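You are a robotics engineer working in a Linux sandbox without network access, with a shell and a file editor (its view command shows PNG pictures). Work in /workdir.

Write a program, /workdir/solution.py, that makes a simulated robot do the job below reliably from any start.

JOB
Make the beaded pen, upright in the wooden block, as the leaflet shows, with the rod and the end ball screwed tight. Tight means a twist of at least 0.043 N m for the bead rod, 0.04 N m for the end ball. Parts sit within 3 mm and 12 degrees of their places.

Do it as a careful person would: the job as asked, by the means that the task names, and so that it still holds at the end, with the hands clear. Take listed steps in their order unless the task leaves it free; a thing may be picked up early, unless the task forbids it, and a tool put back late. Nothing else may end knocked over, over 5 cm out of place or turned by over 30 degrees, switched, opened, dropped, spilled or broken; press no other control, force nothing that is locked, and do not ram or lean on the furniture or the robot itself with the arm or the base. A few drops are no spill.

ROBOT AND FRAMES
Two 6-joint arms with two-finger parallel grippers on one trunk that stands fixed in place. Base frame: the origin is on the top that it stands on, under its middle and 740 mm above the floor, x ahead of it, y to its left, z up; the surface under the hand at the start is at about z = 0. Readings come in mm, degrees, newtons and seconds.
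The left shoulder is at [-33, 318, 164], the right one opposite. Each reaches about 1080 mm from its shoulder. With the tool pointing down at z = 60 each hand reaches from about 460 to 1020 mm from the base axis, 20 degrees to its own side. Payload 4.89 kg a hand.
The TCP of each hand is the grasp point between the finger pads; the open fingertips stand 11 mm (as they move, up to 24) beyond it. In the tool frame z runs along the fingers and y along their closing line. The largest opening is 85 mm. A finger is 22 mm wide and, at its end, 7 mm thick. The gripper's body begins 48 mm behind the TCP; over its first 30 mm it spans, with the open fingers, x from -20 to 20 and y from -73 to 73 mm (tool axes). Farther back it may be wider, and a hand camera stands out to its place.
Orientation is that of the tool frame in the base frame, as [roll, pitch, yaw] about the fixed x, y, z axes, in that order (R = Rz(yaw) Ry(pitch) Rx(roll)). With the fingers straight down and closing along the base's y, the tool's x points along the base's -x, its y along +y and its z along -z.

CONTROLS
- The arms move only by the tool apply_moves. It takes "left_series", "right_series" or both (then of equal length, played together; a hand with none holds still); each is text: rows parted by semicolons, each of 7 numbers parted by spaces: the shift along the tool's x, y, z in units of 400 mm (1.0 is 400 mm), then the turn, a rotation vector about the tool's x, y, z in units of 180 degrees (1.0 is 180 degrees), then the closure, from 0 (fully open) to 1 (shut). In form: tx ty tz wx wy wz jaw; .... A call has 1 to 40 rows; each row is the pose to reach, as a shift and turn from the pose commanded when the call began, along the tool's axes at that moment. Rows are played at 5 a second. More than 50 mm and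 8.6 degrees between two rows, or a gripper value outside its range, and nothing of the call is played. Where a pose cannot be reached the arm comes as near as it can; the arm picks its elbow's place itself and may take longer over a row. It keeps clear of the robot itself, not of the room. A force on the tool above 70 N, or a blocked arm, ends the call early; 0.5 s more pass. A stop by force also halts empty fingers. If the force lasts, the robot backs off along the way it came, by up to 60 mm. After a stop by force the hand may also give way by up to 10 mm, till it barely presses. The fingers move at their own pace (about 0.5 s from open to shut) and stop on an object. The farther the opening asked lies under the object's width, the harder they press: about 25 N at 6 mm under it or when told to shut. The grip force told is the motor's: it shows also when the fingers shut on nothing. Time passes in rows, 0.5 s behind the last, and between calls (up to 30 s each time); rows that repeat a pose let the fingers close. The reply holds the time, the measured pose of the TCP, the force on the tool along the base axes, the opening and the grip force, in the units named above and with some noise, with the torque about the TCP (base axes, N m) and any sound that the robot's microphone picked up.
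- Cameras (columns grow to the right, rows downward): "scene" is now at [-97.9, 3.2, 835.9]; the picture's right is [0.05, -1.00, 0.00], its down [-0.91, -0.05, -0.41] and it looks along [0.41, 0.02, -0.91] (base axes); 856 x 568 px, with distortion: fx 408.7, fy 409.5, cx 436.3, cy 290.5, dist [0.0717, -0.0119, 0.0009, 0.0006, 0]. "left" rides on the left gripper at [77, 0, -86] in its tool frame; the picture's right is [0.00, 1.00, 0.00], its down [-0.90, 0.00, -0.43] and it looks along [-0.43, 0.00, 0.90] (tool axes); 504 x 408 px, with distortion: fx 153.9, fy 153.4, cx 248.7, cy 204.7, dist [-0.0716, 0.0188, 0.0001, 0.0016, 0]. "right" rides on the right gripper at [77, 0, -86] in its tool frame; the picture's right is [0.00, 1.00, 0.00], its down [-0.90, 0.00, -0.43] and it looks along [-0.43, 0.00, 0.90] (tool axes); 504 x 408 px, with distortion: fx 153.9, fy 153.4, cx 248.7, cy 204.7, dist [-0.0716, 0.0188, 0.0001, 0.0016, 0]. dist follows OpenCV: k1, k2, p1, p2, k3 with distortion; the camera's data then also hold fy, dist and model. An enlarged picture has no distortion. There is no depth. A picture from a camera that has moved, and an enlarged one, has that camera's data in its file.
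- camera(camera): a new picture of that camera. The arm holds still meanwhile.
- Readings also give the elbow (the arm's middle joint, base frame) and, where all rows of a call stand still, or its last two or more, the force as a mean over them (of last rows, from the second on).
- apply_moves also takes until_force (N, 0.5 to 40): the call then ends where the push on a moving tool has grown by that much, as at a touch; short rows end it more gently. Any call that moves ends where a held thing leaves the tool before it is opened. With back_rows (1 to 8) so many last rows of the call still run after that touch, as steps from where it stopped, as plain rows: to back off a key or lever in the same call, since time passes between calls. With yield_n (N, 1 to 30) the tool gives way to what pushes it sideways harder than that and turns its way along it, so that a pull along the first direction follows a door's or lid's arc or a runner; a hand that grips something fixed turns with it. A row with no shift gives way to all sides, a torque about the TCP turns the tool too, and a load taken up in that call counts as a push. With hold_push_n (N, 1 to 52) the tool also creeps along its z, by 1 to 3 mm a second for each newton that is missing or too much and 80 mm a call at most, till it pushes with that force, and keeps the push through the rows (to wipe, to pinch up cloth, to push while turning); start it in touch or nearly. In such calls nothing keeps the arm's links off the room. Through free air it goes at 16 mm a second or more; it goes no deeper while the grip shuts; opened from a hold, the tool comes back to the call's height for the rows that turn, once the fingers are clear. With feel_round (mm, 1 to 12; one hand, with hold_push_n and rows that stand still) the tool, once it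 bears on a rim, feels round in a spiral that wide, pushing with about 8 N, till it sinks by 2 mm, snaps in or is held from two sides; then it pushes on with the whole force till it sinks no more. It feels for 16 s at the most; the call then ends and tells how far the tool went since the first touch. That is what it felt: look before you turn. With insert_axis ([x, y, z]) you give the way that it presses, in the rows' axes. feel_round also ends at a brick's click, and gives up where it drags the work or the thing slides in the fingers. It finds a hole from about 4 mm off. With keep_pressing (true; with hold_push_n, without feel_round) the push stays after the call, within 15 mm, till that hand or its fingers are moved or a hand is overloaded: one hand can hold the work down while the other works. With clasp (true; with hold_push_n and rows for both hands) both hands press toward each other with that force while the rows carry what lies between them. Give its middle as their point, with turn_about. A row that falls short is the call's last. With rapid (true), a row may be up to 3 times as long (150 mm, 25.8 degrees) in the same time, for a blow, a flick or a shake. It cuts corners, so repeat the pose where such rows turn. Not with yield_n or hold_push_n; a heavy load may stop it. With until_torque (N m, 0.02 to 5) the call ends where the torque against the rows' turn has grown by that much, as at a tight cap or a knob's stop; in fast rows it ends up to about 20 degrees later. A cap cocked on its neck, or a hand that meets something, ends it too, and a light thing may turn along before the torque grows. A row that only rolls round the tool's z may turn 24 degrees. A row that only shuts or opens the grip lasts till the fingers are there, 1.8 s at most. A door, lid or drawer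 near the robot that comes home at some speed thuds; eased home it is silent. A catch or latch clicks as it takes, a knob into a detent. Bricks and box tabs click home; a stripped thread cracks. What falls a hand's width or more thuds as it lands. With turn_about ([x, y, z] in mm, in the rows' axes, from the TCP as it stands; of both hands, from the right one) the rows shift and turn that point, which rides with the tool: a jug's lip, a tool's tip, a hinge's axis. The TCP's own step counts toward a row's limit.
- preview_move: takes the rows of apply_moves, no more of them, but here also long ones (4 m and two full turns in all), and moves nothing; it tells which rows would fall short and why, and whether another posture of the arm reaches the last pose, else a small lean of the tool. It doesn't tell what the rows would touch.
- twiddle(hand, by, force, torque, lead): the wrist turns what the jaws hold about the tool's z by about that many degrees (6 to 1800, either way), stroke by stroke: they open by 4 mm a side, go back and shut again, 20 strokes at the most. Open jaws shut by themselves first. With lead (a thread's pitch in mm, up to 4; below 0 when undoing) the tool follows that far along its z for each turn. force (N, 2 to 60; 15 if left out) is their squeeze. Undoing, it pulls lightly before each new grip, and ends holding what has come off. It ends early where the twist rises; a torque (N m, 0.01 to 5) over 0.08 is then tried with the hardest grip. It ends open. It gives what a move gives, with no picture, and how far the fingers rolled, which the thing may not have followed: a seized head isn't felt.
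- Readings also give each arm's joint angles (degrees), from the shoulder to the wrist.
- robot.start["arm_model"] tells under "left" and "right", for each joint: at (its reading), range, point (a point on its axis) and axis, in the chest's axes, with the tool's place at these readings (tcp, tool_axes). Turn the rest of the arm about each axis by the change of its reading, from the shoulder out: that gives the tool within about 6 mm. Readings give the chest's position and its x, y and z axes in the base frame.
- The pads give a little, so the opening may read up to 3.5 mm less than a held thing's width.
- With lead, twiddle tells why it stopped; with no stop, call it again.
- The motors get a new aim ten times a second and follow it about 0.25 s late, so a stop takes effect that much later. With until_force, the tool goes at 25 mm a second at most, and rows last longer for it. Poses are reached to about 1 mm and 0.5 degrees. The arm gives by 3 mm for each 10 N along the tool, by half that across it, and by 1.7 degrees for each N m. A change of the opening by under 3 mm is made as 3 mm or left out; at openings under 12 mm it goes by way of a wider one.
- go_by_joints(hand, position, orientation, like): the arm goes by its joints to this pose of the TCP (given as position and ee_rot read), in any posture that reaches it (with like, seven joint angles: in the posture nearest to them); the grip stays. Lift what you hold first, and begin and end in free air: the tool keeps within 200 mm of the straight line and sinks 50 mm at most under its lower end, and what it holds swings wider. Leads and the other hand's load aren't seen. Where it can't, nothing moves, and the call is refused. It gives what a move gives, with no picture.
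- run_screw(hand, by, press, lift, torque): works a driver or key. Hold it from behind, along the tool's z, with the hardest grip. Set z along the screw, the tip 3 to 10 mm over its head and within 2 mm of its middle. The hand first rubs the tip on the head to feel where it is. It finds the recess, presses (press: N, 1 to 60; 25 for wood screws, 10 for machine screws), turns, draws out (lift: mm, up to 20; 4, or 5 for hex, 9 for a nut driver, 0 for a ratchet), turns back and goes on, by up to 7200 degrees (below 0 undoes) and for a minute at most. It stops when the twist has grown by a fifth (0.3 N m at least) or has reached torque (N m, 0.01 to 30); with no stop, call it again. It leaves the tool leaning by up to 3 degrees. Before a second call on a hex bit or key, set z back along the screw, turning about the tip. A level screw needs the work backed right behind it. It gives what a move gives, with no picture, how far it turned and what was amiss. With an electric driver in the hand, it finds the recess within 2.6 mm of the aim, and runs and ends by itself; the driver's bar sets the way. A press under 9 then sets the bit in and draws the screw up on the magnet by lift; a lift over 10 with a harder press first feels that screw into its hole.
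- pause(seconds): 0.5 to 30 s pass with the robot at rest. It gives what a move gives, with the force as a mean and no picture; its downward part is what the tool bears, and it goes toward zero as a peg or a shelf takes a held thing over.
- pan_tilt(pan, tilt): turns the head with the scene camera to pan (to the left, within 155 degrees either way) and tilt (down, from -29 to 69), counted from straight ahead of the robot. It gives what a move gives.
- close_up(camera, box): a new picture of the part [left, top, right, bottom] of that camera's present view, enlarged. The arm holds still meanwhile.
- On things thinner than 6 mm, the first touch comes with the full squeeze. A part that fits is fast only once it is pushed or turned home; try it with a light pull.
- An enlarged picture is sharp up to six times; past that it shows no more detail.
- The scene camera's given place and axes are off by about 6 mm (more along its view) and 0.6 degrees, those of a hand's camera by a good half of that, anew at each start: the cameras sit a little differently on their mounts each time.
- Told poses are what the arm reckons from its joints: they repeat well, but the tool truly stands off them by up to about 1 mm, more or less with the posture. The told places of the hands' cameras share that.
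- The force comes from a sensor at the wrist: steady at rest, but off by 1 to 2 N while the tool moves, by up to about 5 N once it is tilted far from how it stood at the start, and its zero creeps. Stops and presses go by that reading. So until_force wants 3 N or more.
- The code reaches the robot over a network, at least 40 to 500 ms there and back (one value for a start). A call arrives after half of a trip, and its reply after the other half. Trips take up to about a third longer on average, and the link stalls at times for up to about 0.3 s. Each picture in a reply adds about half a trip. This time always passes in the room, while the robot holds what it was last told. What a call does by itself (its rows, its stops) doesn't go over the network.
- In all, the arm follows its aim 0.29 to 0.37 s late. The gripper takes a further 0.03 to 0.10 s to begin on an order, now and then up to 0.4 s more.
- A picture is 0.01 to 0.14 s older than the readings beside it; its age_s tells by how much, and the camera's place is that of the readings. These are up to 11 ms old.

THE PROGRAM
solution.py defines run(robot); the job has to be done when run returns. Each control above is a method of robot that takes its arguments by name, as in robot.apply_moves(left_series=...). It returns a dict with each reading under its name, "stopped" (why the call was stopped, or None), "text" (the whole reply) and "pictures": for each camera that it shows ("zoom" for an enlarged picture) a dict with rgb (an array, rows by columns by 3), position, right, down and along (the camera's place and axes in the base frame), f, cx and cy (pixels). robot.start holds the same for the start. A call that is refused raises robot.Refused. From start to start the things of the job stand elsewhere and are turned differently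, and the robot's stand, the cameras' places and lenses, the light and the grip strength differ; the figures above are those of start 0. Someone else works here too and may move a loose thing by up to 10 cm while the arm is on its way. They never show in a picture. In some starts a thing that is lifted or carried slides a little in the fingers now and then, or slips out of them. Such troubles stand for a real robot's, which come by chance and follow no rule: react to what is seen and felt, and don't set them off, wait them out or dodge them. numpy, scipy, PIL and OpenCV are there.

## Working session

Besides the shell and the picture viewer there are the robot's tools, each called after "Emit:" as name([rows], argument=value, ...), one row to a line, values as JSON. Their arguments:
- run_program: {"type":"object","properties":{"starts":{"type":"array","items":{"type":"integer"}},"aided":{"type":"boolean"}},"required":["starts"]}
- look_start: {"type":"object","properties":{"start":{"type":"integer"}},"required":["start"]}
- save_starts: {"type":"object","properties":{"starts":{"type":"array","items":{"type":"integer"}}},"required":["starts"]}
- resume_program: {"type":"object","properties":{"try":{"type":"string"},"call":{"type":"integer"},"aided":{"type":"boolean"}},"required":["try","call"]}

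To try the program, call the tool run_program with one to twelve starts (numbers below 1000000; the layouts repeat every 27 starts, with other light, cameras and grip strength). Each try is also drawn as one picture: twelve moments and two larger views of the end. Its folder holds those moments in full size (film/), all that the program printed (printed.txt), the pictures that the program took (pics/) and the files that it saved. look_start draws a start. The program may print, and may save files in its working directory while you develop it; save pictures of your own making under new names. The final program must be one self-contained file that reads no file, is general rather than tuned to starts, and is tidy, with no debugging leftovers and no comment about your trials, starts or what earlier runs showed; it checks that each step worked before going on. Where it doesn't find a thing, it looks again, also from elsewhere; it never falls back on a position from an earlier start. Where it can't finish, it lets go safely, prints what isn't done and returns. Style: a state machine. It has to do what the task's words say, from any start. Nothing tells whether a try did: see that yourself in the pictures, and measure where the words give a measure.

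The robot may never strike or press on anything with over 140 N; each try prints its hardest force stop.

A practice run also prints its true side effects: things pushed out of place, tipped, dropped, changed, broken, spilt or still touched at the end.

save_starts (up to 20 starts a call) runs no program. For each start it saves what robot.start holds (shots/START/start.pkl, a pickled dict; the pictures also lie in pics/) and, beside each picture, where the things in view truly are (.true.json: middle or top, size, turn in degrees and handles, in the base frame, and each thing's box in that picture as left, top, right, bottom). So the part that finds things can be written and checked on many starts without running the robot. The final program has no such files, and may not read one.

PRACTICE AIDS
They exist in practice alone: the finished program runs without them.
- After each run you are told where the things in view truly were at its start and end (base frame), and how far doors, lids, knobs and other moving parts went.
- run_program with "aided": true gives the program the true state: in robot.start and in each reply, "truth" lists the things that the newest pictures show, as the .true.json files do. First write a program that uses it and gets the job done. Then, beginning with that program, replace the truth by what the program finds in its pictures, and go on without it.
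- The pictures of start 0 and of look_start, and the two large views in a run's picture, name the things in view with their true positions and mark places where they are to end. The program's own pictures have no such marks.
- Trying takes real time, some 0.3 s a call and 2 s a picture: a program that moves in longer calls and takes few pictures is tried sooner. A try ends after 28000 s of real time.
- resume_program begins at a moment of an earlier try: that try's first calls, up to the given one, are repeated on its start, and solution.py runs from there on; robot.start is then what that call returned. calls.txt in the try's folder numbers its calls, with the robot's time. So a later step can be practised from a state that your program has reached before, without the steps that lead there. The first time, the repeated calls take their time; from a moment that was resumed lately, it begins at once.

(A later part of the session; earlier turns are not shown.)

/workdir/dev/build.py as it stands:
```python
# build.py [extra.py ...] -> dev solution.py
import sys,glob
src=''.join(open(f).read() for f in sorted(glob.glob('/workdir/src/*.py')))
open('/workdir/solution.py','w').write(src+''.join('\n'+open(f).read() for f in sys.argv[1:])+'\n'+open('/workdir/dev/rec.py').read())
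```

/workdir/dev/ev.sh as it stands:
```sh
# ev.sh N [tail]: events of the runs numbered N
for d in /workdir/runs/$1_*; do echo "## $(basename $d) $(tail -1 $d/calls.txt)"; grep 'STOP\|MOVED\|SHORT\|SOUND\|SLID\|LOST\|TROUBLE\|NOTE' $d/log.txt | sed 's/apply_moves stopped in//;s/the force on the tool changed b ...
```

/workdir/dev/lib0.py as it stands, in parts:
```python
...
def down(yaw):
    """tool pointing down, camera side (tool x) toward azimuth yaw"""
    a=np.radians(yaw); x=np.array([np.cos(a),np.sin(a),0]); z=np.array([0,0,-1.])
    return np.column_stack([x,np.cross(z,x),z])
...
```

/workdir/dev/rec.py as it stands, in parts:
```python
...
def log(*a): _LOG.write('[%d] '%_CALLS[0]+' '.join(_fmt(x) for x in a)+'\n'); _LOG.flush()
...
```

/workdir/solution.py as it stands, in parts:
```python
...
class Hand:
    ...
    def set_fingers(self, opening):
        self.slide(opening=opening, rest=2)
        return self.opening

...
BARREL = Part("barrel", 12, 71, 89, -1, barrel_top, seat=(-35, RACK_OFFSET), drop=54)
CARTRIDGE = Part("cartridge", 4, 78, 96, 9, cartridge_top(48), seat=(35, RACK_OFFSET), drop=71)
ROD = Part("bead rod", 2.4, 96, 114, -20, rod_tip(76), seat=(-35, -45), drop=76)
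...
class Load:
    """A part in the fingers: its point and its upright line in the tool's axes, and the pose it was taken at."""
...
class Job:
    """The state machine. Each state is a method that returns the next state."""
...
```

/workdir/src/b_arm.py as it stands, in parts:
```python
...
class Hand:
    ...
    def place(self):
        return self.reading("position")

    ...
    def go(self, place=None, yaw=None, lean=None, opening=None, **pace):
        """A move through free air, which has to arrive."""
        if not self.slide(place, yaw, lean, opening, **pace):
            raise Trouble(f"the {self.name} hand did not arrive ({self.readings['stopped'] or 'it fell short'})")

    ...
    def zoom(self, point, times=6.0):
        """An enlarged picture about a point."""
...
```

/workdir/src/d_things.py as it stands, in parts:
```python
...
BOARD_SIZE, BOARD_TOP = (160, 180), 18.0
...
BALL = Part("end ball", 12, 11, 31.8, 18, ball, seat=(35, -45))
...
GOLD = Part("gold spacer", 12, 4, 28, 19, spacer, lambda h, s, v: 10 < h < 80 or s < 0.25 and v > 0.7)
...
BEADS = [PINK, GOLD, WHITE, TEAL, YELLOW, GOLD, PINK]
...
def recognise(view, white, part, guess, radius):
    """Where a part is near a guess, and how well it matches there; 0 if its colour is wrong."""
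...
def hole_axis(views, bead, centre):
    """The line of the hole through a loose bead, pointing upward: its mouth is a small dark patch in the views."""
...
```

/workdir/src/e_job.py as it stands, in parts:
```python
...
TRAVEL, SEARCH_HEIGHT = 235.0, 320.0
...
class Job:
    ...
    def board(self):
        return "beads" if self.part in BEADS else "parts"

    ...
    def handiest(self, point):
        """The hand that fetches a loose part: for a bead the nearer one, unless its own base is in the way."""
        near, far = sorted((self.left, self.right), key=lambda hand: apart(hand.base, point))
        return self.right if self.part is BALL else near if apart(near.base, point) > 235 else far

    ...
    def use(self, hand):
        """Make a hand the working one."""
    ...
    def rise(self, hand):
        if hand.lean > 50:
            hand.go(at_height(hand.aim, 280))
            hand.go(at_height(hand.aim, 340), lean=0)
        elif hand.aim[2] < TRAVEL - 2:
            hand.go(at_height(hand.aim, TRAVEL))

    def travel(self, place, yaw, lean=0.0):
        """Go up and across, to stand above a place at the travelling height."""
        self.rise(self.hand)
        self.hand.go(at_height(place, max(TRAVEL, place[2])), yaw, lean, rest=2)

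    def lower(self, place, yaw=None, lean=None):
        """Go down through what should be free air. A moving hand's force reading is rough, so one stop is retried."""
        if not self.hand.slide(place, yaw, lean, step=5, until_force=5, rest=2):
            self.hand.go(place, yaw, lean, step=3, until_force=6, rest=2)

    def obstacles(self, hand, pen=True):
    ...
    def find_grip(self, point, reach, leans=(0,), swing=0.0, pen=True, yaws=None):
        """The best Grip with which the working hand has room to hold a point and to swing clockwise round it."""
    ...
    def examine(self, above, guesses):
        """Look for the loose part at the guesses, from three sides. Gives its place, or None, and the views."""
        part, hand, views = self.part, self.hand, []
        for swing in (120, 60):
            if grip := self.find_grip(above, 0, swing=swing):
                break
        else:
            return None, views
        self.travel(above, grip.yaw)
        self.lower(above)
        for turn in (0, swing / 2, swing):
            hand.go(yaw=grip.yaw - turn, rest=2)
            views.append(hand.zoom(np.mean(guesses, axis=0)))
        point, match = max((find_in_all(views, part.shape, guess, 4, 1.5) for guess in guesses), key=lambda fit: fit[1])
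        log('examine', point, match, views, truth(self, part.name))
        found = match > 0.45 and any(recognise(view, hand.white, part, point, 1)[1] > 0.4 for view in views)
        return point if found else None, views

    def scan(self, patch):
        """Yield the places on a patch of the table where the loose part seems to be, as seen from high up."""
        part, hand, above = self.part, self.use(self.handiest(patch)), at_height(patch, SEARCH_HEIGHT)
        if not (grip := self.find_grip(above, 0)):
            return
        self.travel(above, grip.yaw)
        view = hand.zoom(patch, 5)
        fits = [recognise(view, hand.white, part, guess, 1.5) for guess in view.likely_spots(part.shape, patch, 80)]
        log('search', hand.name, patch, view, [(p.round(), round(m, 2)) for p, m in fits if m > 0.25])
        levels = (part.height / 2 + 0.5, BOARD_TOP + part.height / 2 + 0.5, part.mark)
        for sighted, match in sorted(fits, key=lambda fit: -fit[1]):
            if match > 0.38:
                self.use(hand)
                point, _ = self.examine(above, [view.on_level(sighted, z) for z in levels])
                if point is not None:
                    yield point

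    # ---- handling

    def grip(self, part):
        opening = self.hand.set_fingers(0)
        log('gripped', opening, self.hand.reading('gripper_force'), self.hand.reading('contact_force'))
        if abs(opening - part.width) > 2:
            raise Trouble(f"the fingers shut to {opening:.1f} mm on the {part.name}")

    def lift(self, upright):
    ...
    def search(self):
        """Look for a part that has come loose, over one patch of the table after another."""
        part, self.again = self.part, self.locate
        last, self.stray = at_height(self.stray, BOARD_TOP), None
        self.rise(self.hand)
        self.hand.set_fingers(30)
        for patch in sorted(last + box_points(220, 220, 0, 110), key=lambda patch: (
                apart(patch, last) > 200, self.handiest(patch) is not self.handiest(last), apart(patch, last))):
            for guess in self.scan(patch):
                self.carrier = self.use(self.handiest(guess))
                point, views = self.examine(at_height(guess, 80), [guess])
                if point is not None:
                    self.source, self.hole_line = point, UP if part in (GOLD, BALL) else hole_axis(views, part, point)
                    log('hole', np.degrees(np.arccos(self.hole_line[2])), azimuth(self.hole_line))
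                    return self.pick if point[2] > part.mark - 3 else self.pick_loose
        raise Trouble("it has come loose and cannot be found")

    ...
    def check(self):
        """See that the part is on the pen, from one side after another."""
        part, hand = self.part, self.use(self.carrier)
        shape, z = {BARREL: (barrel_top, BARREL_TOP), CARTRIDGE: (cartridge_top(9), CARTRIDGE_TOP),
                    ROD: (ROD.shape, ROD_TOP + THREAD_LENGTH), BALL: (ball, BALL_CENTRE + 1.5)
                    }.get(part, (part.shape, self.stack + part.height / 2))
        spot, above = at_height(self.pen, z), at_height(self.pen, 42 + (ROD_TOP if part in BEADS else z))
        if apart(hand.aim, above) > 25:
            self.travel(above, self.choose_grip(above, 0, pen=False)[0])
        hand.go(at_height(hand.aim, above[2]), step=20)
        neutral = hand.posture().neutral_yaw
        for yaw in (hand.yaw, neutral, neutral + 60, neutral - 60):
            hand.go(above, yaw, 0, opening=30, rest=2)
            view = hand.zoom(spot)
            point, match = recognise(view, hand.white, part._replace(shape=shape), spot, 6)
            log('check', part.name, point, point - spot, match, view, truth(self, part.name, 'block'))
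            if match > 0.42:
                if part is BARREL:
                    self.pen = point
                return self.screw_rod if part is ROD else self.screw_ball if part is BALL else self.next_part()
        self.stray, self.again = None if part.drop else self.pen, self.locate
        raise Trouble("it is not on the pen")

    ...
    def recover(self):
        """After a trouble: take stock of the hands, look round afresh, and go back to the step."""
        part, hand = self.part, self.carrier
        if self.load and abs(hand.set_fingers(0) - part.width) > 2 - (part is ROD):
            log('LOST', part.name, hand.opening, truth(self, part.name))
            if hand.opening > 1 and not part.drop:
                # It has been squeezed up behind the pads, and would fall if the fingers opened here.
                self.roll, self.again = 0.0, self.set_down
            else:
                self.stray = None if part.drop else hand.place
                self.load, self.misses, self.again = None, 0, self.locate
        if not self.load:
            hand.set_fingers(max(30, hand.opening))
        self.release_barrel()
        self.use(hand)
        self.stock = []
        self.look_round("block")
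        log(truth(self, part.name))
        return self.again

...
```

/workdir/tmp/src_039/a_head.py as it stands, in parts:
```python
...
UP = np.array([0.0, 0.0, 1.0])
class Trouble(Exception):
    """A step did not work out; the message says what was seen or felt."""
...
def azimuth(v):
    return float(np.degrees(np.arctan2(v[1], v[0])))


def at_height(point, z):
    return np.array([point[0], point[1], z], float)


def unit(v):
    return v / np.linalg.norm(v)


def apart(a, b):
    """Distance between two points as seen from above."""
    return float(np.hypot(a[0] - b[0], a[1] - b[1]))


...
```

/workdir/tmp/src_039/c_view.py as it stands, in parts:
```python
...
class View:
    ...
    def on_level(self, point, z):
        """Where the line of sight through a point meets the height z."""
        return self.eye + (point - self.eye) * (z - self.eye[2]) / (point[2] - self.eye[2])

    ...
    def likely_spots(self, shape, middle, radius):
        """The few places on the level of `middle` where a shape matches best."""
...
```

```bash
cd /workdir; for s in 0 2 3 13; do echo "### $s"; grep -v "tint\|board \|layout\|   line\|   felt\|grip " runs/040_start$s/log.txt | grep "NOTE\|LOST\|examine\|hole \|floor\|set down\|put back\|TROUBLE\|SHORT\|== pick_loose" | sed "s/np.float64//g;s/array//g" | cut -c1-190 | head -48; done
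```

```text
### 0
[10] sight block's hole [232.18 -27.57  46.  ] [-4.82  2.43  0.  ] 0.792 #1
[12] sight block's hole [231.64 -23.62  46.  ] [-0.54  3.96  0.  ] 0.739 #2
[14] sight block's hole [234.84 -24.27  46.  ] [0.97 0.96 0.  ] 0.582 #3
[16] sight block's hole [233.11 -25.93  46.  ] [ 0.07 -0.65  0.  ] 0.717 #4
[18] sight block's hole [232.99 -25.1   46.  ] [-0.12  0.28  0.  ] 0.689 #5
[20] sight block's hole [232.9  -25.72  46.  ] [-0.08 -0.39  0.  ] 0.769 #6
[22] sight block's hole [232.9  -25.42  46.  ] [-0.09  0.03  0.  ] 0.88 #7
[34] sight block's hole [234.49 -22.78  46.  ] [1.52 2.67 0.  ] 0.882 #9
[36] sight block's hole [235.75 -27.93  46.  ] [ 1.26 -5.14  0.  ] 0.861 #10
[38] sight block's hole [232.3  -25.46  46.  ] [-0.31  0.51  0.  ] 0.762 #11
[40] sight block's hole [232.9  -26.43  46.  ] [ 0.47 -0.1   0.  ] 0.829 #12
[42] sight block's hole [232.52 -26.21  46.  ] [-0.01  0.06  0.  ] 0.759 #13
[44] sight block's hole [232.33 -26.3   46.  ] [-0.17 -0.05  0.  ] 0.691 #14
[46] sight block's hole [232.49 -26.15  46.  ] [0.03 0.13 0.  ] 0.796 #15
[55] NOTE forced slide barrel 12
[69] pinpoint block's hole [232.33 -26.1   45.73] [-0.12  0.16 -0.27] 0.819 [#20, #21]
[88] NOTE forced slide cartridge 11
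[109] NOTE miss 1 [('brass in', [231.0, -27.0, 140.0], -127.0, 3)]
[136] NOTE forced slide bead rod 15
[307] NOTE forced drop pink bead
[315] TROUBLE it has slipped from its place in the fingers
[316] LOST pink bead 0 [('pink bea', [245.0, -161.0, 31.0], -31.0, 0), ('pink bea', [276.0, -260.0, 31.0], -72.0, 0)]
[343] examine [ 244.51 -161.61   32.71] 0.885 [#69, #70, #71] [('pink bea', [245.0, -161.0, 31.0], -31.0, 0), ('pink bea', [276.0, -260.0, 31.0], -72.0, 0)]
[352] examine [ 244.89 -161.39   31.65] 0.825 [#72, #73, #74] [('pink bea', [245.0, -161.0, 31.0], -31.0, 0), ('pink bea', [276.0, -260.0, 31.0], -72.0, 0)]
[352] hole 0 0
[431] NOTE forced drop white bead
[438] TROUBLE it has slipped from its place in the fingers
[439] LOST white bead 0 [('white be', [263.0, -240.0, 24.0], 30.0, 180)]
[483] examine [239.   163.59  18.2 ] 0.591 [#107, #108, #109] [('white be', [263.0, -240.0, 24.0], 30.0, 180)]
[492] examine [239.03 167.5   21.09] 0.283 [#110, #111, #112] [('white be', [263.0, -240.0, 24.0], 30.0, 180)]
[505] examine [41.76 21.59 36.35] 0.351 [#114, #115, #116] [('white be', [263.0, -240.0, 24.0], 30.0, 180)]
[525] examine [ 262.4  -240.31   25.65] 0.912 [#119, #120, #121] [('white be', [263.0, -240.0, 24.0], 30.0, 180)]
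[534] examine [ 262.72 -240.38   24.65] 0.887 [#122, #123, #124] [('white be', [263.0, -240.0, 24.0], 30.0, 180)]
[534] hole 0 0
[534] == pick_loose 1025.4
[539] floor [ 0.08 -0.32 -0.2 ] 0 0
[612] NOTE forced drop yellow bead
[620] TROUBLE it has slipped from its place in the fingers
[621] LOST yellow bead 0 [('yellow b', [362.0, -135.0, 7.0], -149.0, 69)]
[657] examine [ 361.75 -135.56    6.59] 0.708 [#154, #155, #156] [('yellow b', [362.0, -135.0, 7.0], -149.0, 69)]
[666] examine [ 362.04 -135.18    6.79] 0.626 [#157, #158, #159] [('yellow b', [362.0, -135.0, 7.0], -149.0, 69)]
[666] hole 75.0 31.1
[666] == pick_loose 1266.6
[671] floor [ 0.28  0.32 -0.1 ] 105.0 5.5
[683] set down [-0.59  0.41  0.05] 45 [('yellow b', [224.0, -193.0, 26.0], 31.0, 115)]
[698] examine [ 225.13 -193.55   25.58] 0.741 [#161, #162, #163] [('yellow b', [226.0, -193.0, 25.0], 26.0, 125)]
[707] examine [ 225.65 -193.26   24.87] 0.709 [#164, #165, #166] [('yellow b', [226.0, -193.0, 25.0], 26.0, 125)]
[707] hole 55.0 -152.5
### 2
[10] sight block's hole [ 173.78 -175.82   46.  ] [ 2.78 -1.82  0.  ] 0.879 #1
[12] sight block's hole [ 172.87 -179.27   46.  ] [-0.9  -3.46  0.  ] 0.873 #2
[14] sight block's hole [ 172.07 -176.95   46.  ] [0.47 0.23 0.  ] 0.829 #3
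[16] sight block's hole [ 171.35 -176.99   46.  ] [0.09 0.09 0.  ] 0.751 #4
[18] sight block's hole [ 171.36 -176.88   46.  ] [0.09 0.18 0.  ] 0.741 #5
[20] sight block's hole [ 171.1  -177.34   46.  ] [-0.14 -0.38  0.  ] 0.783 #6
[22] sight block's hole [ 170.89 -177.09   46.  ] [-0.35 -0.01  0.  ] 0.888 #7
[34] sight block's hole [ 167.66 -176.29   46.  ] [-3.53  0.85  0.  ] 0.79 #9
[36] sight block's hole [ 170.55 -172.96   46.  ] [2.89 3.33 0.  ] 0.744 #10
[38] sight block's hole [ 169.84 -175.41   46.  ] [-0.99  0.64  0.  ] 0.62 #11
[40] sight block's hole [ 172.13 -175.65   46.  ] [1.   1.17 0.  ] 0.869 #12
[42] sight block's hole [ 171.36 -176.63   46.  ] [ 0.25 -0.    0.  ] 0.624 #13
[44] sight block's hole [ 171.04 -176.65   46.  ] [-0.16 -0.11  0.  ] 0.56 #14
[46] sight block's hole [ 171.12 -176.32   46.  ] [-0.03  0.27  0.  ] 0.701 #15
[55] NOTE forced slide barrel 12
[69] pinpoint block's hole [ 170.96 -176.63   46.4 ] [-0.15 -0.06  0.4 ] 0.818 [#20, #21]
[87] NOTE forced slide cartridge 6
[121] NOTE forced slide bead rod 15
[305] NOTE miss 1 [('gold spa', [294.0, -390.0, 28.0], -84.0, 0), ('gold spa', [171.0, -177.0, 189.0], -142.0, 2)]
[329] NOTE forced drop white bead
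[336] TROUBLE it has slipped from its place in the fingers
[337] LOST white bead 0 [('white be', [19.0, -120.0, 7.0], 84.0, 97)]
[361] examine [  18.88 -120.71    8.19] 0.515 [#77, #78, #79] [('white be', [19.0, -120.0, 7.0], 84.0, 97)]
[371] examine [  19.16 -120.19    6.88] 0.558 [#80, #81, #82] [('white be', [19.0, -120.0, 7.0], 84.0, 97)]
[371] hole 85.0 175.7
[371] == pick_loose 767.9
[376] floor [-0.28  0.28  0.2 ] 85.0 5.5
[388] set down [ 0.64 -0.12  0.25] 45 [('white be', [206.0, -321.0, 26.0], 169.0, 52)]
[409] examine [ 205.17 -321.96   25.51] 0.721 [#84, #85, #86] [('white be', [205.0, -321.0, 25.0], 169.0, 55)]
[418] examine [ 205.45 -321.37   25.23] 0.652 [#87, #88, #89] [('white be', [205.0, -321.0, 25.0], 169.0, 55)]
[418] hole 60.0 -129.1
[418] == pick_loose 868.6
[423]   SHORT as far as the arm can: row 7 (row 7: the arm would meet the other arm; short by 6.0 mm and 0.0 degrees)
[424]   SHORT as far as the arm can: row 2 (row 2: the arm would meet the other arm; short by 5.0 mm and 0.0 degrees)
[424] TROUBLE the left hand did not arrive (it fell short)
[441] examine [ 205.01 -321.9    25.64] 0.72 [#92, #93, #94] [('white be', [205.0, -321.0, 25.0], 169.0, 55)]
[450] examine [ 205.46 -321.36   25.15] 0.669 [#95, #96, #97] [('white be', [205.0, -321.0, 25.0], 169.0, 55)]
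[450] hole 65.0 -128.3
[450] == pick_loose 935.3
[456] floor [ 0.23 -0.05  0.3 ] 115.0 5.5
[490] set down [-0.27  0.34  0.52] 27.0 [('white be', [204.0, -321.0, 26.0], -105.0, 82)]
[505] examine [ 204.29 -321.72   26.45] 0.707 [#99, #100, #101] [('white be', [204.0, -321.0, 25.0], -107.0, 83)]
[514] examine [ 204.44 -321.47   25.27] 0.63 [#102, #103, #104] [('white be', [204.0, -321.0, 25.0], -107.0, 83)]
[514] hole 80.0 -19.8
[514] == pick_loose 1030.8
[519] floor [ 0.19 -0.17  0.4 ] 80.0 5.5
[616] set down [-0.06  0.07  0.35] 45 [('white be', [258.0, -316.0, 26.0], -89.0, 38)]
[631] examine [ 258.51 -317.01   24.7 ] 0.729 [#106, #107, #108] [('white be', [259.0, -316.0, 25.0], -90.0, 39)]
### 3
[10] sight block's hole [280.43  19.76  46.  ] [ 1.43 -1.24  0.  ] 0.884 #1
[12] sight block's hole [278.37  23.72  46.  ] [-2.07  3.96  0.  ] 0.838 #2
[14] sight block's hole [280.8   22.45  46.  ] [-0.54 -0.4   0.  ] 0.709 #3
[16] sight block's hole [281.03  22.41  46.  ] [-0.65 -0.32  0.  ] 0.83 #4
[18] sight block's hole [282.02  22.4   46.  ] [ 0.37 -0.15  0.  ] 0.699 #5
[20] sight block's hole [281.7  22.4  46. ] [-0.12 -0.22  0.  ] 0.839 #6
[22] sight block's hole [281.68  22.94  46.  ] [-0.13  0.38  0.  ] 0.874 #7
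[34] sight block's hole [282.21  19.97  46.  ] [ 0.46 -2.63  0.  ] 0.889 #9
[36] sight block's hole [279.33  21.26  46.  ] [-2.88  1.3   0.  ] 0.891 #10
[38] sight block's hole [281.1   22.17  46.  ] [-0.24  0.13  0.  ] 0.805 #11
[40] sight block's hole [282.49  21.72  46.  ] [ 1.1  -0.18  0.  ] 0.879 #12
[42] sight block's hole [281.9   21.83  46.  ] [ 0.26 -0.18  0.  ] 0.711 #13
[44] sight block's hole [281.55  22.04  46.  ] [-0.24  0.01  0.  ] 0.724 #14
[46] sight block's hole [281.76  21.91  46.  ] [ 0.03 -0.11  0.  ] 0.769 #15
[55] NOTE forced slide barrel 12
[69] pinpoint block's hole [281.61  22.09  45.86] [-0.13  0.09 -0.14] 0.875 [#20, #21]
[87] NOTE forced slide cartridge 11
[121] NOTE forced slide bead rod 15
[291] NOTE forced drop gold spacer
[299] TROUBLE it has slipped from its place in the fingers
[300] LOST gold spacer 0 [('gold spa', [362.0, -200.0, 28.0], -94.0, 0), ('gold spa', [261.0, -88.0, 28.0], -98.0, 0)]
[339] examine [260.61 -88.09  25.  ] 0.826 [#73, #74, #75] [('gold spa', [362.0, -200.0, 28.0], -94.0, 0), ('gold spa', [261.0, -88.0, 28.0], -98.0, 0)]
[348] examine [260.64 -88.35  28.8 ] 0.704 [#76, #77, #78] [('gold spa', [362.0, -200.0, 28.0], -94.0, 0), ('gold spa', [261.0, -88.0, 28.0], -98.0, 0)]
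[348] hole 0 0
[414] NOTE miss 1 [('white be', [281.0, 23.0, 193.0], -121.0, 1)]
[464] NOTE forced drop yellow bead
[472] TROUBLE it has slipped from its place in the fingers
[473] LOST yellow bead 0 [('yellow b', [371.0, -116.0, 25.0], 89.0, 111)]
[530] examine [506.87  58.58  35.26] 0.368 [#124, #125, #126] [('yellow b', [371.0, -116.0, 25.0], 89.0, 111)]
[579] examine [485.95 216.7   17.96] 0.335 [#132, #133, #134] [('yellow b', [371.0, -116.0, 25.0], 89.0, 111)]
[596] examine [ 361.78 -200.21   24.52] 0.643 [#136, #137, #138] [('yellow b', [371.0, -116.0, 25.0], 89.0, 111)]
[605] examine [ 362.5  -201.02   25.07] 0.438 [#139, #140, #141] [('yellow b', [371.0, -116.0, 25.0], 89.0, 111)]
[621] examine [ 370.62 -116.24   24.44] 0.75 [#144, #145, #146] [('yellow b', [371.0, -116.0, 25.0], 89.0, 111)]
[630] examine [ 370.78 -116.72   25.16] 0.685 [#147, #148, #149] [('yellow b', [371.0, -116.0, 25.0], 89.0, 111)]
[630] hole 70.0 -88.6
[630] == pick_loose 996.9
[635] floor [-0.21 -0.08 -0.2 ] 70.0 5.5
[647] set down [ 0.24 -0.09  0.15] 45 [('yellow b', [285.0, -116.0, 26.0], 35.0, 156)]
[662] examine [ 288.5  -114.52   21.94] 0.884 [#151, #152, #153] [('yellow b', [288.0, -114.0, 24.0], 35.0, 180)]
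[671] examine [ 288.47 -114.8    24.57] 0.854 [#154, #155, #156] [('yellow b', [288.0, -114.0, 24.0], 35.0, 180)]
[671] hole 0 0
[671] == pick_loose 1070.0
[676] floor [ 0.33 -0.2  -0.1 ] 0 0
[736] NOTE miss 1 [('gold spa', [281.0, 24.0, 194.0], -139.0, 3), ('gold spa', [281.0, 22.0, 108.0], -128.0, 0)]
[760] NOTE forced drop pink bead
[768] TROUBLE it has slipped from its place in the fingers
[769] LOST pink bead 0 [('pink bea', [281.0, 23.0, 100.0], -131.0, 0), ('pink bea', [93.0, -302.0, 6.0], 20.0, 110)]
[836] examine [540.02 193.46   3.9 ] 0.345 [#197, #198, #199] [('pink bea', [281.0, 23.0, 100.0], -131.0, 0), ('pink bea', [93.0, -302.0, 6.0], 20.0, 110)]
### 13
[10] sight block's hole [153.93 -39.32  46.  ] [0.93 2.68 0.  ] 0.866 #1
[12] sight block's hole [156.3  -37.01  46.  ] [2.37 2.31 0.  ] 0.852 #2
[14] sight block's hole [156.01 -39.37  46.  ] [-0.28 -0.11  0.  ] 0.807 #3
[16] sight block's hole [156.43 -40.46  46.  ] [-0.   -1.11  0.  ] 0.824 #4
[18] sight block's hole [156.31 -39.38  46.  ] [-0.24  0.14  0.  ] 0.708 #5
[20] sight block's hole [155.9  -39.47  46.  ] [-0.52  0.09  0.  ] 0.795 #6
[22] sight block's hole [156.15 -39.53  46.  ] [-0.1   0.02  0.  ] 0.885 #7
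[34] sight block's hole [160.48 -35.95  46.  ] [4.23 3.62 0.  ] 0.854 #9
[36] sight block's hole [158.81 -43.76  46.  ] [-1.67 -7.81  0.  ] 0.768 #10
[38] sight block's hole [154.86 -38.51  46.  ] [-0.88  0.55  0.  ] 0.684 #11
[40] sight block's hole [155.85 -38.72  46.  ] [0.18 0.94 0.  ] 0.803 #12
[42] sight block's hole [155.92 -39.48  46.  ] [0.4  0.09 0.  ] 0.603 #13
[44] sight block's hole [155.71 -39.84  46.  ] [ 0.07 -0.44  0.  ] 0.577 #14
[46] sight block's hole [155.5  -39.26  46.  ] [-0.17  0.28  0.  ] 0.772 #15
[55] NOTE forced slide barrel 12
[69] pinpoint block's hole [155.5  -39.47  46.14] [-0.11  0.06  0.14] 0.785 [#20, #21]
[88] NOTE forced slide cartridge 6
[122] NOTE forced slide bead rod 25
[132] TROUBLE it has slid too far in the fingers
[138] put back [ 0.26  0.31 24.73] [('bead rod', [141.0, 175.0, 66.0], -69.0, 0)]
[367] NOTE forced drop teal bead
[375] TROUBLE it has slipped from its place in the fingers
[376] LOST teal bead 0 [('big teal', [241.0, -201.0, 34.0], -98.0, 0)]
[412] examine [ 240.48 -200.44   33.84] 0.778 [#89, #90, #91] [('big teal', [241.0, -201.0, 34.0], -98.0, 0)]
[421] examine [ 240.42 -200.41   34.21] 0.692 [#92, #93, #94] [('big teal', [241.0, -201.0, 34.0], -98.0, 0)]
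[421] hole 0 0
[500] NOTE forced drop gold spacer
[508] TROUBLE it has slipped from its place in the fingers
[509] LOST gold spacer 0 [('gold spa', [296.0, -252.0, 28.0], -91.0, 0), ('gold spa', [155.0, -40.0, 108.0], -153.0, 0)]
[542] examine [ 241.76 -199.71   18.03] 0.394 [#125, #126, #127] [('gold spa', [296.0, -252.0, 28.0], -91.0, 0), ('gold spa', [155.0, -40.0, 108.0], -153.0, 0)]
[551] examine [ 296.7 -148.1   17.4] 0.405 [#128, #129, #130] [('gold spa', [296.0, -252.0, 28.0], -91.0, 0), ('gold spa', [155.0, -40.0, 108.0], -153.0, 0)]
[560] examine [ 240.94 -148.08   15.6 ] 0.4 [#131, #132, #133] [('gold spa', [296.0, -252.0, 28.0], -91.0, 0), ('gold spa', [155.0, -40.0, 108.0], -153.0, 0)]
[581] examine [149.53 105.61  31.19] 0.606 [#136, #137, #138] [('gold spa', [296.0, -252.0, 28.0], -91.0, 0), ('gold spa', [155.0, -40.0, 108.0], -153.0, 0)]
[590] examine [149.68 105.68  31.83] 0.585 [#139, #140, #141] [('gold spa', [296.0, -252.0, 28.0], -91.0, 0), ('gold spa', [155.0, -40.0, 108.0], -153.0, 0)]
[590] hole 0 0
[612] NOTE miss 1 [('gold spa', [296.0, -252.0, 28.0], -91.0, 0), ('gold spa', [155.0, -39.0, 128.0], -153.0, 0)]
[618] TROUBLE the rod's tip is not where it should be
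[627] TROUBLE the left hand did not arrive (stopped in row 4 (left hand): the force on the tool changed by as much as was asked; the commanded pose now lies on the row's line, as far along a
[636] TROUBLE the left hand did not arrive (stopped in row 4 (left hand): the force on the tool changed by as much as was asked; the commanded pose now lies on the row's line, as far along a
[645] TROUBLE the left hand did not arrive (stopped in row 4 (left hand): the force on the tool changed by as much as was asked; the commanded pose now lies on the row's line, as far along a
[654] TROUBLE the left hand did not arrive (stopped in row 3 (left hand): the force on the tool changed by as much as was asked; the commanded pose now lies on the row's line, as far along a
[663] TROUBLE the left hand did not arrive (stopped in row 4 (left hand): the force on the tool changed by as much as was asked; the commanded pose now lies on the row's line, as far along a
[672] TROUBLE the left hand did not arrive (stopped in row 4 (left hand): the force on the tool changed by as much as was asked; the commanded pose now lies on the row's line, as far along a
[676] put back [  0.58  -0.44 162.01] [('gold spa', [296.0, -252.0, 28.0], -91.0, 0), ('gold spa', [149.0, 106.0, 127.0], -102.0, 1)]
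```

```bash
cd /workdir && grep -v "tint\|board \|layout\|   line\|   felt\|grip \|sight\|stock" runs/040_start2/log.txt | sed "s/np.float64//g;s/array//g" | awk '/forced drop teal/{f=1} f' | grep -v "search .* \[\]$" | cut -c1-170 | head -40; sh dev/ev.sh 040 | grep "SHORT\|MOVED\|##" | cut -c1-150 | grep -v "bead\|spacer\|barrel"
```

```text
[840] NOTE forced drop teal bead
[842]   MOVED big teal bead [ 234. -344.   34.] [ 326. -485.   10.] -83.0 85
[842]   SOUND heard: thud
[844] == thread_bead 1427.0
[847] TROUBLE it has slipped from its place in the fingers
[847] == recover 1432.9
[848] LOST teal bead 0 [('big teal', [325.0, -487.0, 8.0], -12.0, 83)]
[851] [('big teal', [325.0, -487.0, 8.0], -12.0, 83)]
[851] == locate 1439.0
[851] == search 1439.0
[953] search right [ 389.1 -395.9   18. ] #154 [(([ 325., -484.,   18.]), (0.57))]
[962] examine [ 324.24 -487.35   10.46] 0.638 [#155, #156, #157] [('big teal', [325.0, -487.0, 8.0], -12.0, 83)]
[971] examine [ 324.7  -487.13    8.05] 0.502 [#158, #159, #160] [('big teal', [325.0, -487.0, 8.0], -12.0, 83)]
[971] hole 75.0 -8.0
[971] == pick_loose 1591.8
[976]   STOP apply_moves stopped in row 11 (right hand): the force on the tool changed by as much as was asked; the [330.4, -488.1, 24.1] [0.6, 0.1, 0.2]
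[976] floor [ 0.25 -0.2   0.1 ] 75.0 5.5
[978] gripped 16.3 36.5 [ 0.6 -0.2  0.1]
[979] == set_down 1611.4
[1039]   SLID teal bead [-5.19  0.06 17.02 83.  ] [-5.04  0.35 16.66 58.  ] at [ 269.1 -373.7  234.2]
[1043]   STOP apply_moves stopped in row 12 (right hand): the force on the tool changed by as much as was asked; the [266.7, -368.3, 44.6] [1.7, 1.2, -1.2]
[1043] set down [ 0.35 -0.03  0.22] 27.0 [('big teal', [264.0, -367.0, 27.0], 155.0, 56)]
[1044] == locate 1659.8
[1044] == search 1659.8
[1047]   MOVED big teal bead [ 326. -485.   10.] [ 265. -368.   27.] 152.0 53
[1162] search right [ 484.16 -147.25   18.  ] #175 [(([ 549., -123.,   18.]), (0.5)), (([511., -90.,  18.]), (0.55)), (([ 485., -200.,   18.]), (0.39))]
[1171] examine [510.12 -92.04  27.23] 0.228 [#176, #177, #178] [('big teal', [265.0, -368.0, 27.0], 152.0, 53)]
[1180] examine [ 552.6  -120.88    4.18] 0.274 [#179, #180, #181] [('big teal', [265.0, -368.0, 27.0], 152.0, 53)]
[1189] examine [ 482.93 -198.83   23.48] 0.198 [#182, #183, #184] [('big teal', [265.0, -368.0, 27.0], 152.0, 53)]
[1189] TROUBLE it has come loose and cannot be found
[1189] == recover 1851.3
[1192] [('big teal', [265.0, -368.0, 27.0], 152.0, 53)]
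[1192] == locate 1856.3
[1209] == search 1878.7
[1225] search right [ 344. -345.   18.] #198 [(([ 263., -370.,   18.]), (0.68))]
[1234] examine [ 263.36 -368.89   28.23] 0.673 [#199, #200, #201] [('big teal', [265.0, -368.0, 27.0], 152.0, 53)]
[1248] examine [ 264.64 -368.02   26.63] 0.548 [#202, #203, #204] [('big teal', [265.0, -368.0, 27.0], 152.0, 53)]
[1248] hole 50.0 156.6
[1248] == pick_loose 1962.6
[1253]   STOP apply_moves stopped in row 14 (left hand): the force on the tool changed by as much as was asked; the  [259.8, -366.5, 42.2] [-0.8, -1.1, 0.3]
## 040_start0 970 1884.0 s close_up
## 040_start13 678 1156.8 s apply_moves
[678]   MOVED brass ink cartridge [235. 117.  57.] [ 91. 130.  22.] -123.0 98
[678]   MOVED end ball [150. 106.  32.] [-16. 184.   6.] -116.0 98
## 040_start2 2083 3471.2 s apply_moves
[423]   SHORT as far as the arm can: row 7 (row 7: the arm would meet the other arm; short by 6.0 mm and 0.0 degrees)
[424]   SHORT as far as the arm can: row 2 (row 2: the arm would meet the other arm; short by 5.0 mm and 0.0 degrees)
[2083]   MOVED brass ink cartridge [314.  18.  57.] [213.  56.  33.] 173.0 103
[2083]   MOVED end ball [236. -19.  32.] [141. 149.   6.] -124.0 103
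## 040_start3 2012 2614.1 s close_up
```

```bash
cd /workdir && cat > dev/ed.py <<'E'
def sub(f,a,b):
    s=open(f).read(); assert s.count(a)==1,(f,a,s.count(a))
    open(f,'w').write(s.replace(a,b))
def between(f,a,b,new):
    s=open(f).read(); i=s.index(a); j=s.index(b,i); open(f,'w').write(s[:i]+new+s[j:])
A='/workdir/src/a_head.py';J='/workdir/src/e_job.py'; D='/workdir/src/d_things.py'; B='/workdir/src/b_arm.py'; C='/workdir/src/c_view.py'
E
python3 - <<'E'
exec(open('/workdir/dev/ed.py').read())
between(J,'    def travel(self','    def lower(self','''    def travel(self, place, yaw, lean=0.0):
        """Go up and across, to stand above a place at the travelling height. Past the leaflet the way is higher."""
        hand = self.hand
        self.rise(hand)
        if max(hand.aim[0], place[0]) > self.leaflet_foot + 50:
            hand.go(at_height(hand.aim, SEARCH_HEIGHT))
            hand.go(at_height(place, SEARCH_HEIGHT), yaw, lean)
        hand.go(at_height(place, max(TRAVEL, place[2])), yaw, lean, rest=2)

''')
sub(J,'''        found = match > 0.45 and any(recognise(view, hand.white, part, point, 1)[1] > 0.4 for view in views)
        return point if found else None, views
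''','''        likeness = {kind: sum(recognise(view, hand.white, kind, point, 1)[1] for view in views)
                    for kind in {part, *BEADS}}
        log('   like', {k.name: round(v, 2) for k, v in likeness.items()})
        return point if match > 0.45 and likeness[part] >= max(0.4, *likeness.values()) else None, views
''')
between(J,'    def scan(self','    # ---- handling','''    def scan(self, patch):
        """For each thing on a patch that looks like the loose part, yield its place if on the table or on a board."""
        part, hand = self.part, self.use(self.handiest(patch))
        for back in (0, 60, 120):
            above = at_height(patch + back * unit(self.pen - patch), SEARCH_HEIGHT)
            if grip := self.find_grip(above, 0):
                break
        else:
            return
        self.travel(above, grip.yaw)
        view = hand.zoom(patch, 5)
        fits = [recognise(view, hand.white, part, guess, 1.5) for guess in view.likely_spots(part.shape, patch, 80)]
        log('search', hand.name, patch, back, view, [(p.round(), round(m, 2)) for p, m in fits if m > 0.25])
        for sighted, _ in sorted((fit for fit in fits if fit[1] > 0.38), key=lambda fit: apart(fit[0], patch)):
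            guesses = [view.on_level(sighted, floor + part.height / 2 + 0.5) for floor in (0, BOARD_TOP)]
            # The leaflet pictures the parts, so over there the height is made sure of before a hand goes down.
            if sighted[0] > self.leaflet_foot:
                self.use(hand)
                if self.examine(above, guesses)[0] is None:
                    continue
            yield guesses

''')
between(J,'            for guess in self.scan(patch):','        raise Trouble("it has come loose','''            for guesses in self.scan(patch):
                self.carrier = self.use(self.handiest(guesses[0]))
                point, views = self.examine(at_height(np.mean(guesses, axis=0), 80), guesses)
                if point is not None:
                    self.source, self.hole_line = point, UP if part in (GOLD, BALL) else hole_axis(views, part, point)
                    log('hole', np.degrees(np.arccos(self.hole_line[2])), azimuth(self.hole_line))
                    return self.pick_loose
''')
sub(J,'''                self.stray = None if part.drop else hand.place
''','')
sub(J,'self.stray, self.again = None if part.drop else self.pen, self.locate','self.stock, self.again = [], self.locate')
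E
sed -i 's/self.stock, self.again = \[\], self.locate/self.again = self.locate/' src/e_job.py; grep -n "stray" src/e_job.py
```

```text
30:        self.stray, self.hole_line, self.roll, self.set_downs = None, UP, 0.0, 0
427:        if self.stray is not None:
436:                self.stray = self.layout["beads"][0]
457:                self.stray = point if part is BALL else None
466:        last, self.stray = at_height(self.stray, BOARD_TOP), None
483:        self.stray, floor = point, BOARD_TOP * (point[2] > BOARD_TOP)
505:        self.stray = None
524:        self.stray, self.roll, self.again = spot, 0.0, self.locate
```

```bash
cd /workdir && cat > dev/x6.py <<'E'
# forced troubles
_lift0=Job.lift; _DONE=set()
def _lift(self,upright):
    hand=self.hand; rng=np.random.default_rng(int(self.layout['block'][0][0])*100+self.step)
    if self.step in _DONE: return _lift0(self,upright)
    _DONE.add(self.step)
    if self.part.drop:
        slide={BARREL:rng.choice([8,19]),CARTRIDGE:rng.choice([4,12]),ROD:rng.choice([10,20,36])}[self.part]
        log('NOTE forced slide',self.part.name,slide)
        self.grip(self.part); load=Load(self.part,hand,self.source,upright)
        hand.set_fingers(self.part.width+6); hand.go(hand.aim+slide*UP,step=8,rest=2)
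        nxt=_lift0(self,upright); self.load=load; return nxt
    nxt=_lift0(self,upright)
    if self.part is BALL or rng.random()<0.45:
        log('NOTE forced drop',self.part.name)
        hand.go(at_height(hand.aim,rng.choice([130,200,235]))+[4,0,0]); hand.set_fingers(self.part.width+4); self.robot.pause(seconds=3); hand.set_fingers(0)
        raise Trouble('dropped')
    return nxt
Job.lift=_lift
E
python3 dev/build.py dev/x6.py && python3 -c "import ast;ast.parse(open('solution.py').read())"
```

```text
(no output)
```

Emit:
run_program(starts=[4,7,11,17], aided=true)

```text
start 4: the program ran to its end; ended at 2138 s after 1207 calls; force stops 0; side effects: none; picture: runs/041_start4/film.png
truly, at the start (base frame, mm): wooden pen block middle [281.0, 18.0, 23.0], turned -97.0 degrees; short pen barrel middle [399.0, 283.0, 54.0], turned -97.0 degrees; brass ink cartridge middle [391.0, 214.0, 57.0], turned -97.0 degrees; pink bead middle [380.0, -88.0, 31.0], turned -90.0 degrees; gold spacer middle [436.0, -191.0, 28.0], turned -90.0 degrees; white bead middle [325.0, -140.0, 32.0], turned -90.0 degrees; big teal bead middle [380.0, -140.0, 34.0], turned -90.0 degrees; yellow bead middle [435.0, -87.0, 32.0], turned -90.0 degrees; gold spacer middle [325.0, -88.0, 28.0], turned -90.0 degrees; pink bead middle [381.0, -192.0, 31.0], turned -90.0 degrees; bead rod middle [314.0, 294.0, 66.0], turned -97.0 degrees; end ball middle [306.0, 224.0, 32.0], turned -97.0 degrees; beaded pen leaflet middle [617.0, 88.0, 133.0], turned -91.0 degrees; mica tub middle [665.0, -570.0, 35.0], turned -74.0 degrees; pen parts board middle [355.0, 253.0, 24.0], turned -97.0 degrees; black bead middle [435.0, -139.0, 31.0], turned -90.0 degrees
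truly, at the end (base frame, mm): wooden pen block middle [280.0, 18.0, 23.0], turned -97.0 degrees; short pen barrel middle [280.0, 18.0, 46.0], turned -150.0 degrees; pink bead middle [280.0, 18.0, 160.0], turned 56.0 degrees; gold spacer middle [280.0, 18.0, 153.0], turned 178.0 degrees; white bead middle [280.0, 18.0, 116.0], turned -135.0 degrees; big teal bead middle [280.0, 18.0, 130.0], turned -135.0 degrees; yellow bead middle [280.0, 18.0, 144.0], turned -158.0 degrees; bead rod middle [280.0, 18.0, 124.0], turned -157.0 degrees; end ball middle [337.0, 256.0, 24.0], turned 79.0 degrees; pen parts board middle [353.0, 254.0, 24.0], turned -97.0 degrees; beaded pen leaflet middle [617.0, 88.0, 133.0], turned -91.0 degrees
barrel: the fingers shut to 8.8 mm on the barrel
barrel: in place
cartridge: in place
bead rod: in place
pink bead: dropped
pink bead: in place
gold spacer: in place
white bead: in place
teal bead: in place
yellow bead: in place
gold spacer: in place
pink bead: it has come loose and cannot be found
pink bead: in place
end ball: dropped
end ball: it is not where it should be
end ball: the right hand finds no room at [281.  18. 172.]
end ball: it does not go on
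end ball: the right hand finds no room at [281.  18. 172.]
end ball: it does not go on
end ball: the right hand finds no room at [281.  18. 172.]
end ball: it does not go on
Not done: end ball

start 7: the program ran to its end; ended at 3116 s after 1699 calls; force stops 0; side effects: none; picture: runs/041_start7/film.png
truly, at the start (base frame, mm): wooden pen block middle [265.0, 52.0, 23.0], turned -112.0 degrees; short pen barrel middle [346.0, 290.0, 54.0], turned -68.0 degrees; brass ink cartridge middle [373.0, 227.0, 57.0], turned -68.0 degrees; pink bead middle [315.0, -91.0, 31.0], turned -82.0 degrees; gold spacer middle [384.0, -186.0, 28.0], turned -82.0 degrees; white bead middle [268.0, -150.0, 32.0], turned -82.0 degrees; big teal bead middle [322.0, -142.0, 34.0], turned -82.0 degrees; yellow bead middle [370.0, -83.0, 32.0], turned -82.0 degrees; gold spacer middle [261.0, -98.0, 28.0], turned -82.0 degrees; pink bead middle [330.0, -194.0, 31.0], turned -82.0 degrees; bead rod middle [267.0, 258.0, 66.0], turned -68.0 degrees; end ball middle [294.0, 194.0, 32.0], turned -68.0 degrees; beaded pen leaflet middle [578.0, -28.0, 133.0], turned -86.0 degrees; black bead middle [377.0, -134.0, 31.0], turned -82.0 degrees; red bead middle [275.0, -201.0, 32.0], turned -82.0 degrees; pen parts board middle [322.0, 243.0, 24.0], turned -68.0 degrees
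truly, at the end (base frame, mm): wooden pen block middle [264.0, 52.0, 23.0], turned -112.0 degrees; short pen barrel middle [264.0, 52.0, 46.0], turned -116.0 degrees; pink bead middle [265.0, 52.0, 100.0], turned -130.0 degrees; gold spacer middle [265.0, 52.0, 153.0], turned 64.0 degrees; white bead middle [265.0, 52.0, 116.0], turned -113.0 degrees; big teal bead middle [265.0, 52.0, 130.0], turned 67.0 degrees; yellow bead middle [265.0, 52.0, 144.0], turned -23.0 degrees; gold spacer middle [265.0, 51.0, 108.0], turned -132.0 degrees; pink bead middle [265.0, 52.0, 160.0], turned -66.0 degrees; bead rod middle [264.0, 52.0, 124.0], turned -126.0 degrees; end ball middle [307.0, 238.0, 23.0], turned 21.0 degrees; pen parts board middle [321.0, 243.0, 24.0], turned -68.0 degrees; beaded pen leaflet middle [578.0, -28.0, 133.0], turned -86.0 degrees; black bead middle [377.0, -135.0, 31.0], turned -82.0 degrees; bead board middle [323.0, -142.0, 16.0], turned -82.0 degrees
barrel: the fingers shut to 8.8 mm on the barrel
barrel: in place
cartridge: it slipped out of the right hand
cartridge: it has slid too far in the fingers
cartridge: it has slid too far in the fingers
cartridge: it has slid too far in the fingers
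cartridge: it has slid too far in the fingers
cartridge: it slipped out of the right hand
cartridge: it has slid too far in the fingers
cartridge: in place
bead rod: in place
pink bead: in place
gold spacer: in place
white bead: in place
teal bead: dropped
teal bead: it has come loose and cannot be found
teal bead: in place
yellow bead: dropped
yellow bead: in place
gold spacer: dropped
gold spacer: in place
pink bead: dropped
pink bead: in place
end ball: dropped
end ball: it is not where it should be
end ball: the right hand finds no room at [264.  52. 172.]
end ball: it does not go on
end ball: the right hand finds no room at [264.  52. 172.]
end ball: it does not go on
end ball: the right hand finds no room at [264.  52. 172.]
end ball: it does not go on
Not done: end ball

start 11: the program ran to its end; ended at 7175 s after 3957 calls; force stops 0; side effects: none; picture: runs/041_start11/film.png
truly, at the start (base frame, mm): wooden pen block middle [239.0, -89.0, 23.0], turned -86.0 degrees; short pen barrel middle [339.0, 176.0, 54.0], turned -76.0 degrees; brass ink cartridge middle [356.0, 109.0, 57.0], turned -76.0 degrees; pink bead middle [320.0, -194.0, 31.0], turned -91.0 degrees; gold spacer middle [373.0, -299.0, 28.0], turned -91.0 degrees; white bead middle [264.0, -245.0, 32.0], turned -91.0 degrees; big teal bead middle [319.0, -246.0, 34.0], turned -91.0 degrees; yellow bead middle [375.0, -195.0, 32.0], turned -91.0 degrees; gold spacer middle [265.0, -193.0, 28.0], turned -91.0 degrees; pink bead middle [318.0, -298.0, 31.0], turned -91.0 degrees; bead rod middle [256.0, 156.0, 66.0], turned -76.0 degrees; end ball middle [273.0, 88.0, 32.0], turned -76.0 degrees; beaded pen leaflet middle [565.0, 85.0, 133.0], turned -88.0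 degrees; mica tub middle [615.0, -670.0, 35.0], turned -74.0 degrees; red bead middle [263.0, -297.0, 32.0], turned -91.0 degrees; black bead middle [374.0, -247.0, 31.0], turned -91.0 degrees
truly, at the end (base frame, mm): wooden pen block middle [239.0, -88.0, 23.0], turned -86.0 degrees; big teal bead middle [238.0, -88.0, 130.0], turned -130.0 degrees; yellow bead middle [239.0, -88.0, 145.0], turned 130.0 degrees; bead rod middle [239.0, -88.0, 124.0], turned -133.0 degrees; red bead middle [264.0, -297.0, 32.0], turned -91.0 degrees; bead board middle [319.0, -246.0, 16.0], turned -91.0 degrees
barrel: in place
cartridge: in place
bead rod: it has slid too far in the fingers
bead rod: in place
pink bead: dropped
pink bead: in place
gold spacer: in place
white bead: in place
teal bead: in place
yellow bead: in place
gold spacer: dropped
gold spacer: the right hand did not arrive (stopped in row 6 (right hand): the force on the tool changed by as much as was asked; the commanded pose now lies on the row's line, as far along as the tool got)
gold spacer: it has come loose and cannot be found
gold spacer: it has come loose and cannot be found
gold spacer: it has come loose and cannot be found
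gold spacer: it has come loose and cannot be found
gold spacer: it has come loose and cannot be found
gold spacer: it has come loose and cannot be found
Not done: gold spacer, pink bead, end ball

start 17: the program ran to its end; ended at 2586 s after 1330 calls; force stops 0; side effects: none; picture: runs/041_start17/film.png
truly, at the start (base frame, mm): wooden pen block middle [234.0, -19.0, 23.0], turned -101.0 degrees; short pen barrel middle [325.0, 259.0, 54.0], turned -74.0 degrees; brass ink cartridge middle [345.0, 192.0, 57.0], turned -74.0 degrees; pink bead middle [283.0, -137.0, 31.0], turned -99.0 degrees; gold spacer middle [322.0, -248.0, 28.0], turned -99.0 degrees; white bead middle [221.0, -180.0, 32.0], turned -99.0 degrees; big teal bead middle [276.0, -188.0, 34.0], turned -99.0 degrees; yellow bead middle [338.0, -145.0, 32.0], turned -99.0 degrees; gold spacer middle [229.0, -128.0, 28.0], turned -99.0 degrees; pink bead middle [268.0, -239.0, 31.0], turned -99.0 degrees; bead rod middle [243.0, 235.0, 66.0], turned -74.0 degrees; end ball middle [263.0, 168.0, 32.0], turned -74.0 degrees; beaded pen leaflet middle [561.0, -87.0, 133.0], turned -88.0 degrees; black bead middle [330.0, -196.0, 31.0], turned -99.0 degrees; mica tub middle [615.0, -620.0, 35.0], turned -74.0 degrees; pen parts board middle [296.0, 214.0, 24.0], turned -74.0 degrees
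truly, at the end (base frame, mm): wooden pen block middle [234.0, -19.0, 23.0], turned -100.0 degrees; short pen barrel middle [234.0, -19.0, 46.0], turned -123.0 degrees; pink bead middle [234.0, -19.0, 100.0], turned -149.0 degrees; gold spacer middle [234.0, -18.0, 108.0], turned -135.0 degrees; white bead middle [234.0, -19.0, 116.0], turned 16.0 degrees; big teal bead middle [234.0, -19.0, 130.0], turned -171.0 degrees; yellow bead middle [234.0, -19.0, 144.0], turned -119.0 degrees; gold spacer middle [234.0, -19.0, 153.0], turned 14.0 degrees; pink bead middle [234.0, -19.0, 160.0], turned -133.0 degrees; bead rod middle [234.0, -19.0, 124.0], turned -127.0 degrees; end ball middle [324.0, 132.0, 6.0], turned 106.0 degrees; pen parts board middle [296.0, 214.0, 24.0], turned -74.0 degrees; beaded pen leaflet middle [579.0, -90.0, 133.0], turned -92.0 degrees; black bead middle [331.0, -197.0, 31.0], turned -98.0 degrees; bead board middle [276.0, -189.0, 16.0], turned -99.0 degrees; red bead middle [214.0, -232.0, 32.0], turned -98.0 degrees
barrel: the fingers shut to 9.1 mm on the barrel
barrel: in place
cartridge: in place
bead rod: it has slid too far in the fingers
bead rod: in place
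pink bead: in place
gold spacer: dropped
gold spacer: in place
white bead: dropped
white bead: in place
teal bead: dropped
teal bead: in place
yellow bead: dropped
yellow bead: in place
gold spacer: in place
pink bead: in place
end ball: dropped
end ball: it is not where it should be
end ball: the right hand did not arrive (stopped in row 3 (right hand): the force on the tool changed by as much as was asked; the commanded pose now lies on the row's line, as far along as the tool got)
end ball: the right hand did not arrive (stopped in row 3 (right hand): the force on the tool changed by as much as was asked; the commanded pose now lies on the row's line, as far along as the tool got)
end ball: the fingers shut to 0.0 mm on the end ball
end ball: it is not where it should be
end ball: the right hand did not arrive (stopped in row 3 (right hand): the force on the tool changed by as much as was asked; the commanded pose now lies on the row's line, as far along as the tool got)
end ball: the right hand did not arrive (stopped in row 3 (right hand): the force on the tool changed by as much as was asked; the commanded pose now lies on the row's line, as far along as the tool got)
Not done: end ball
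```

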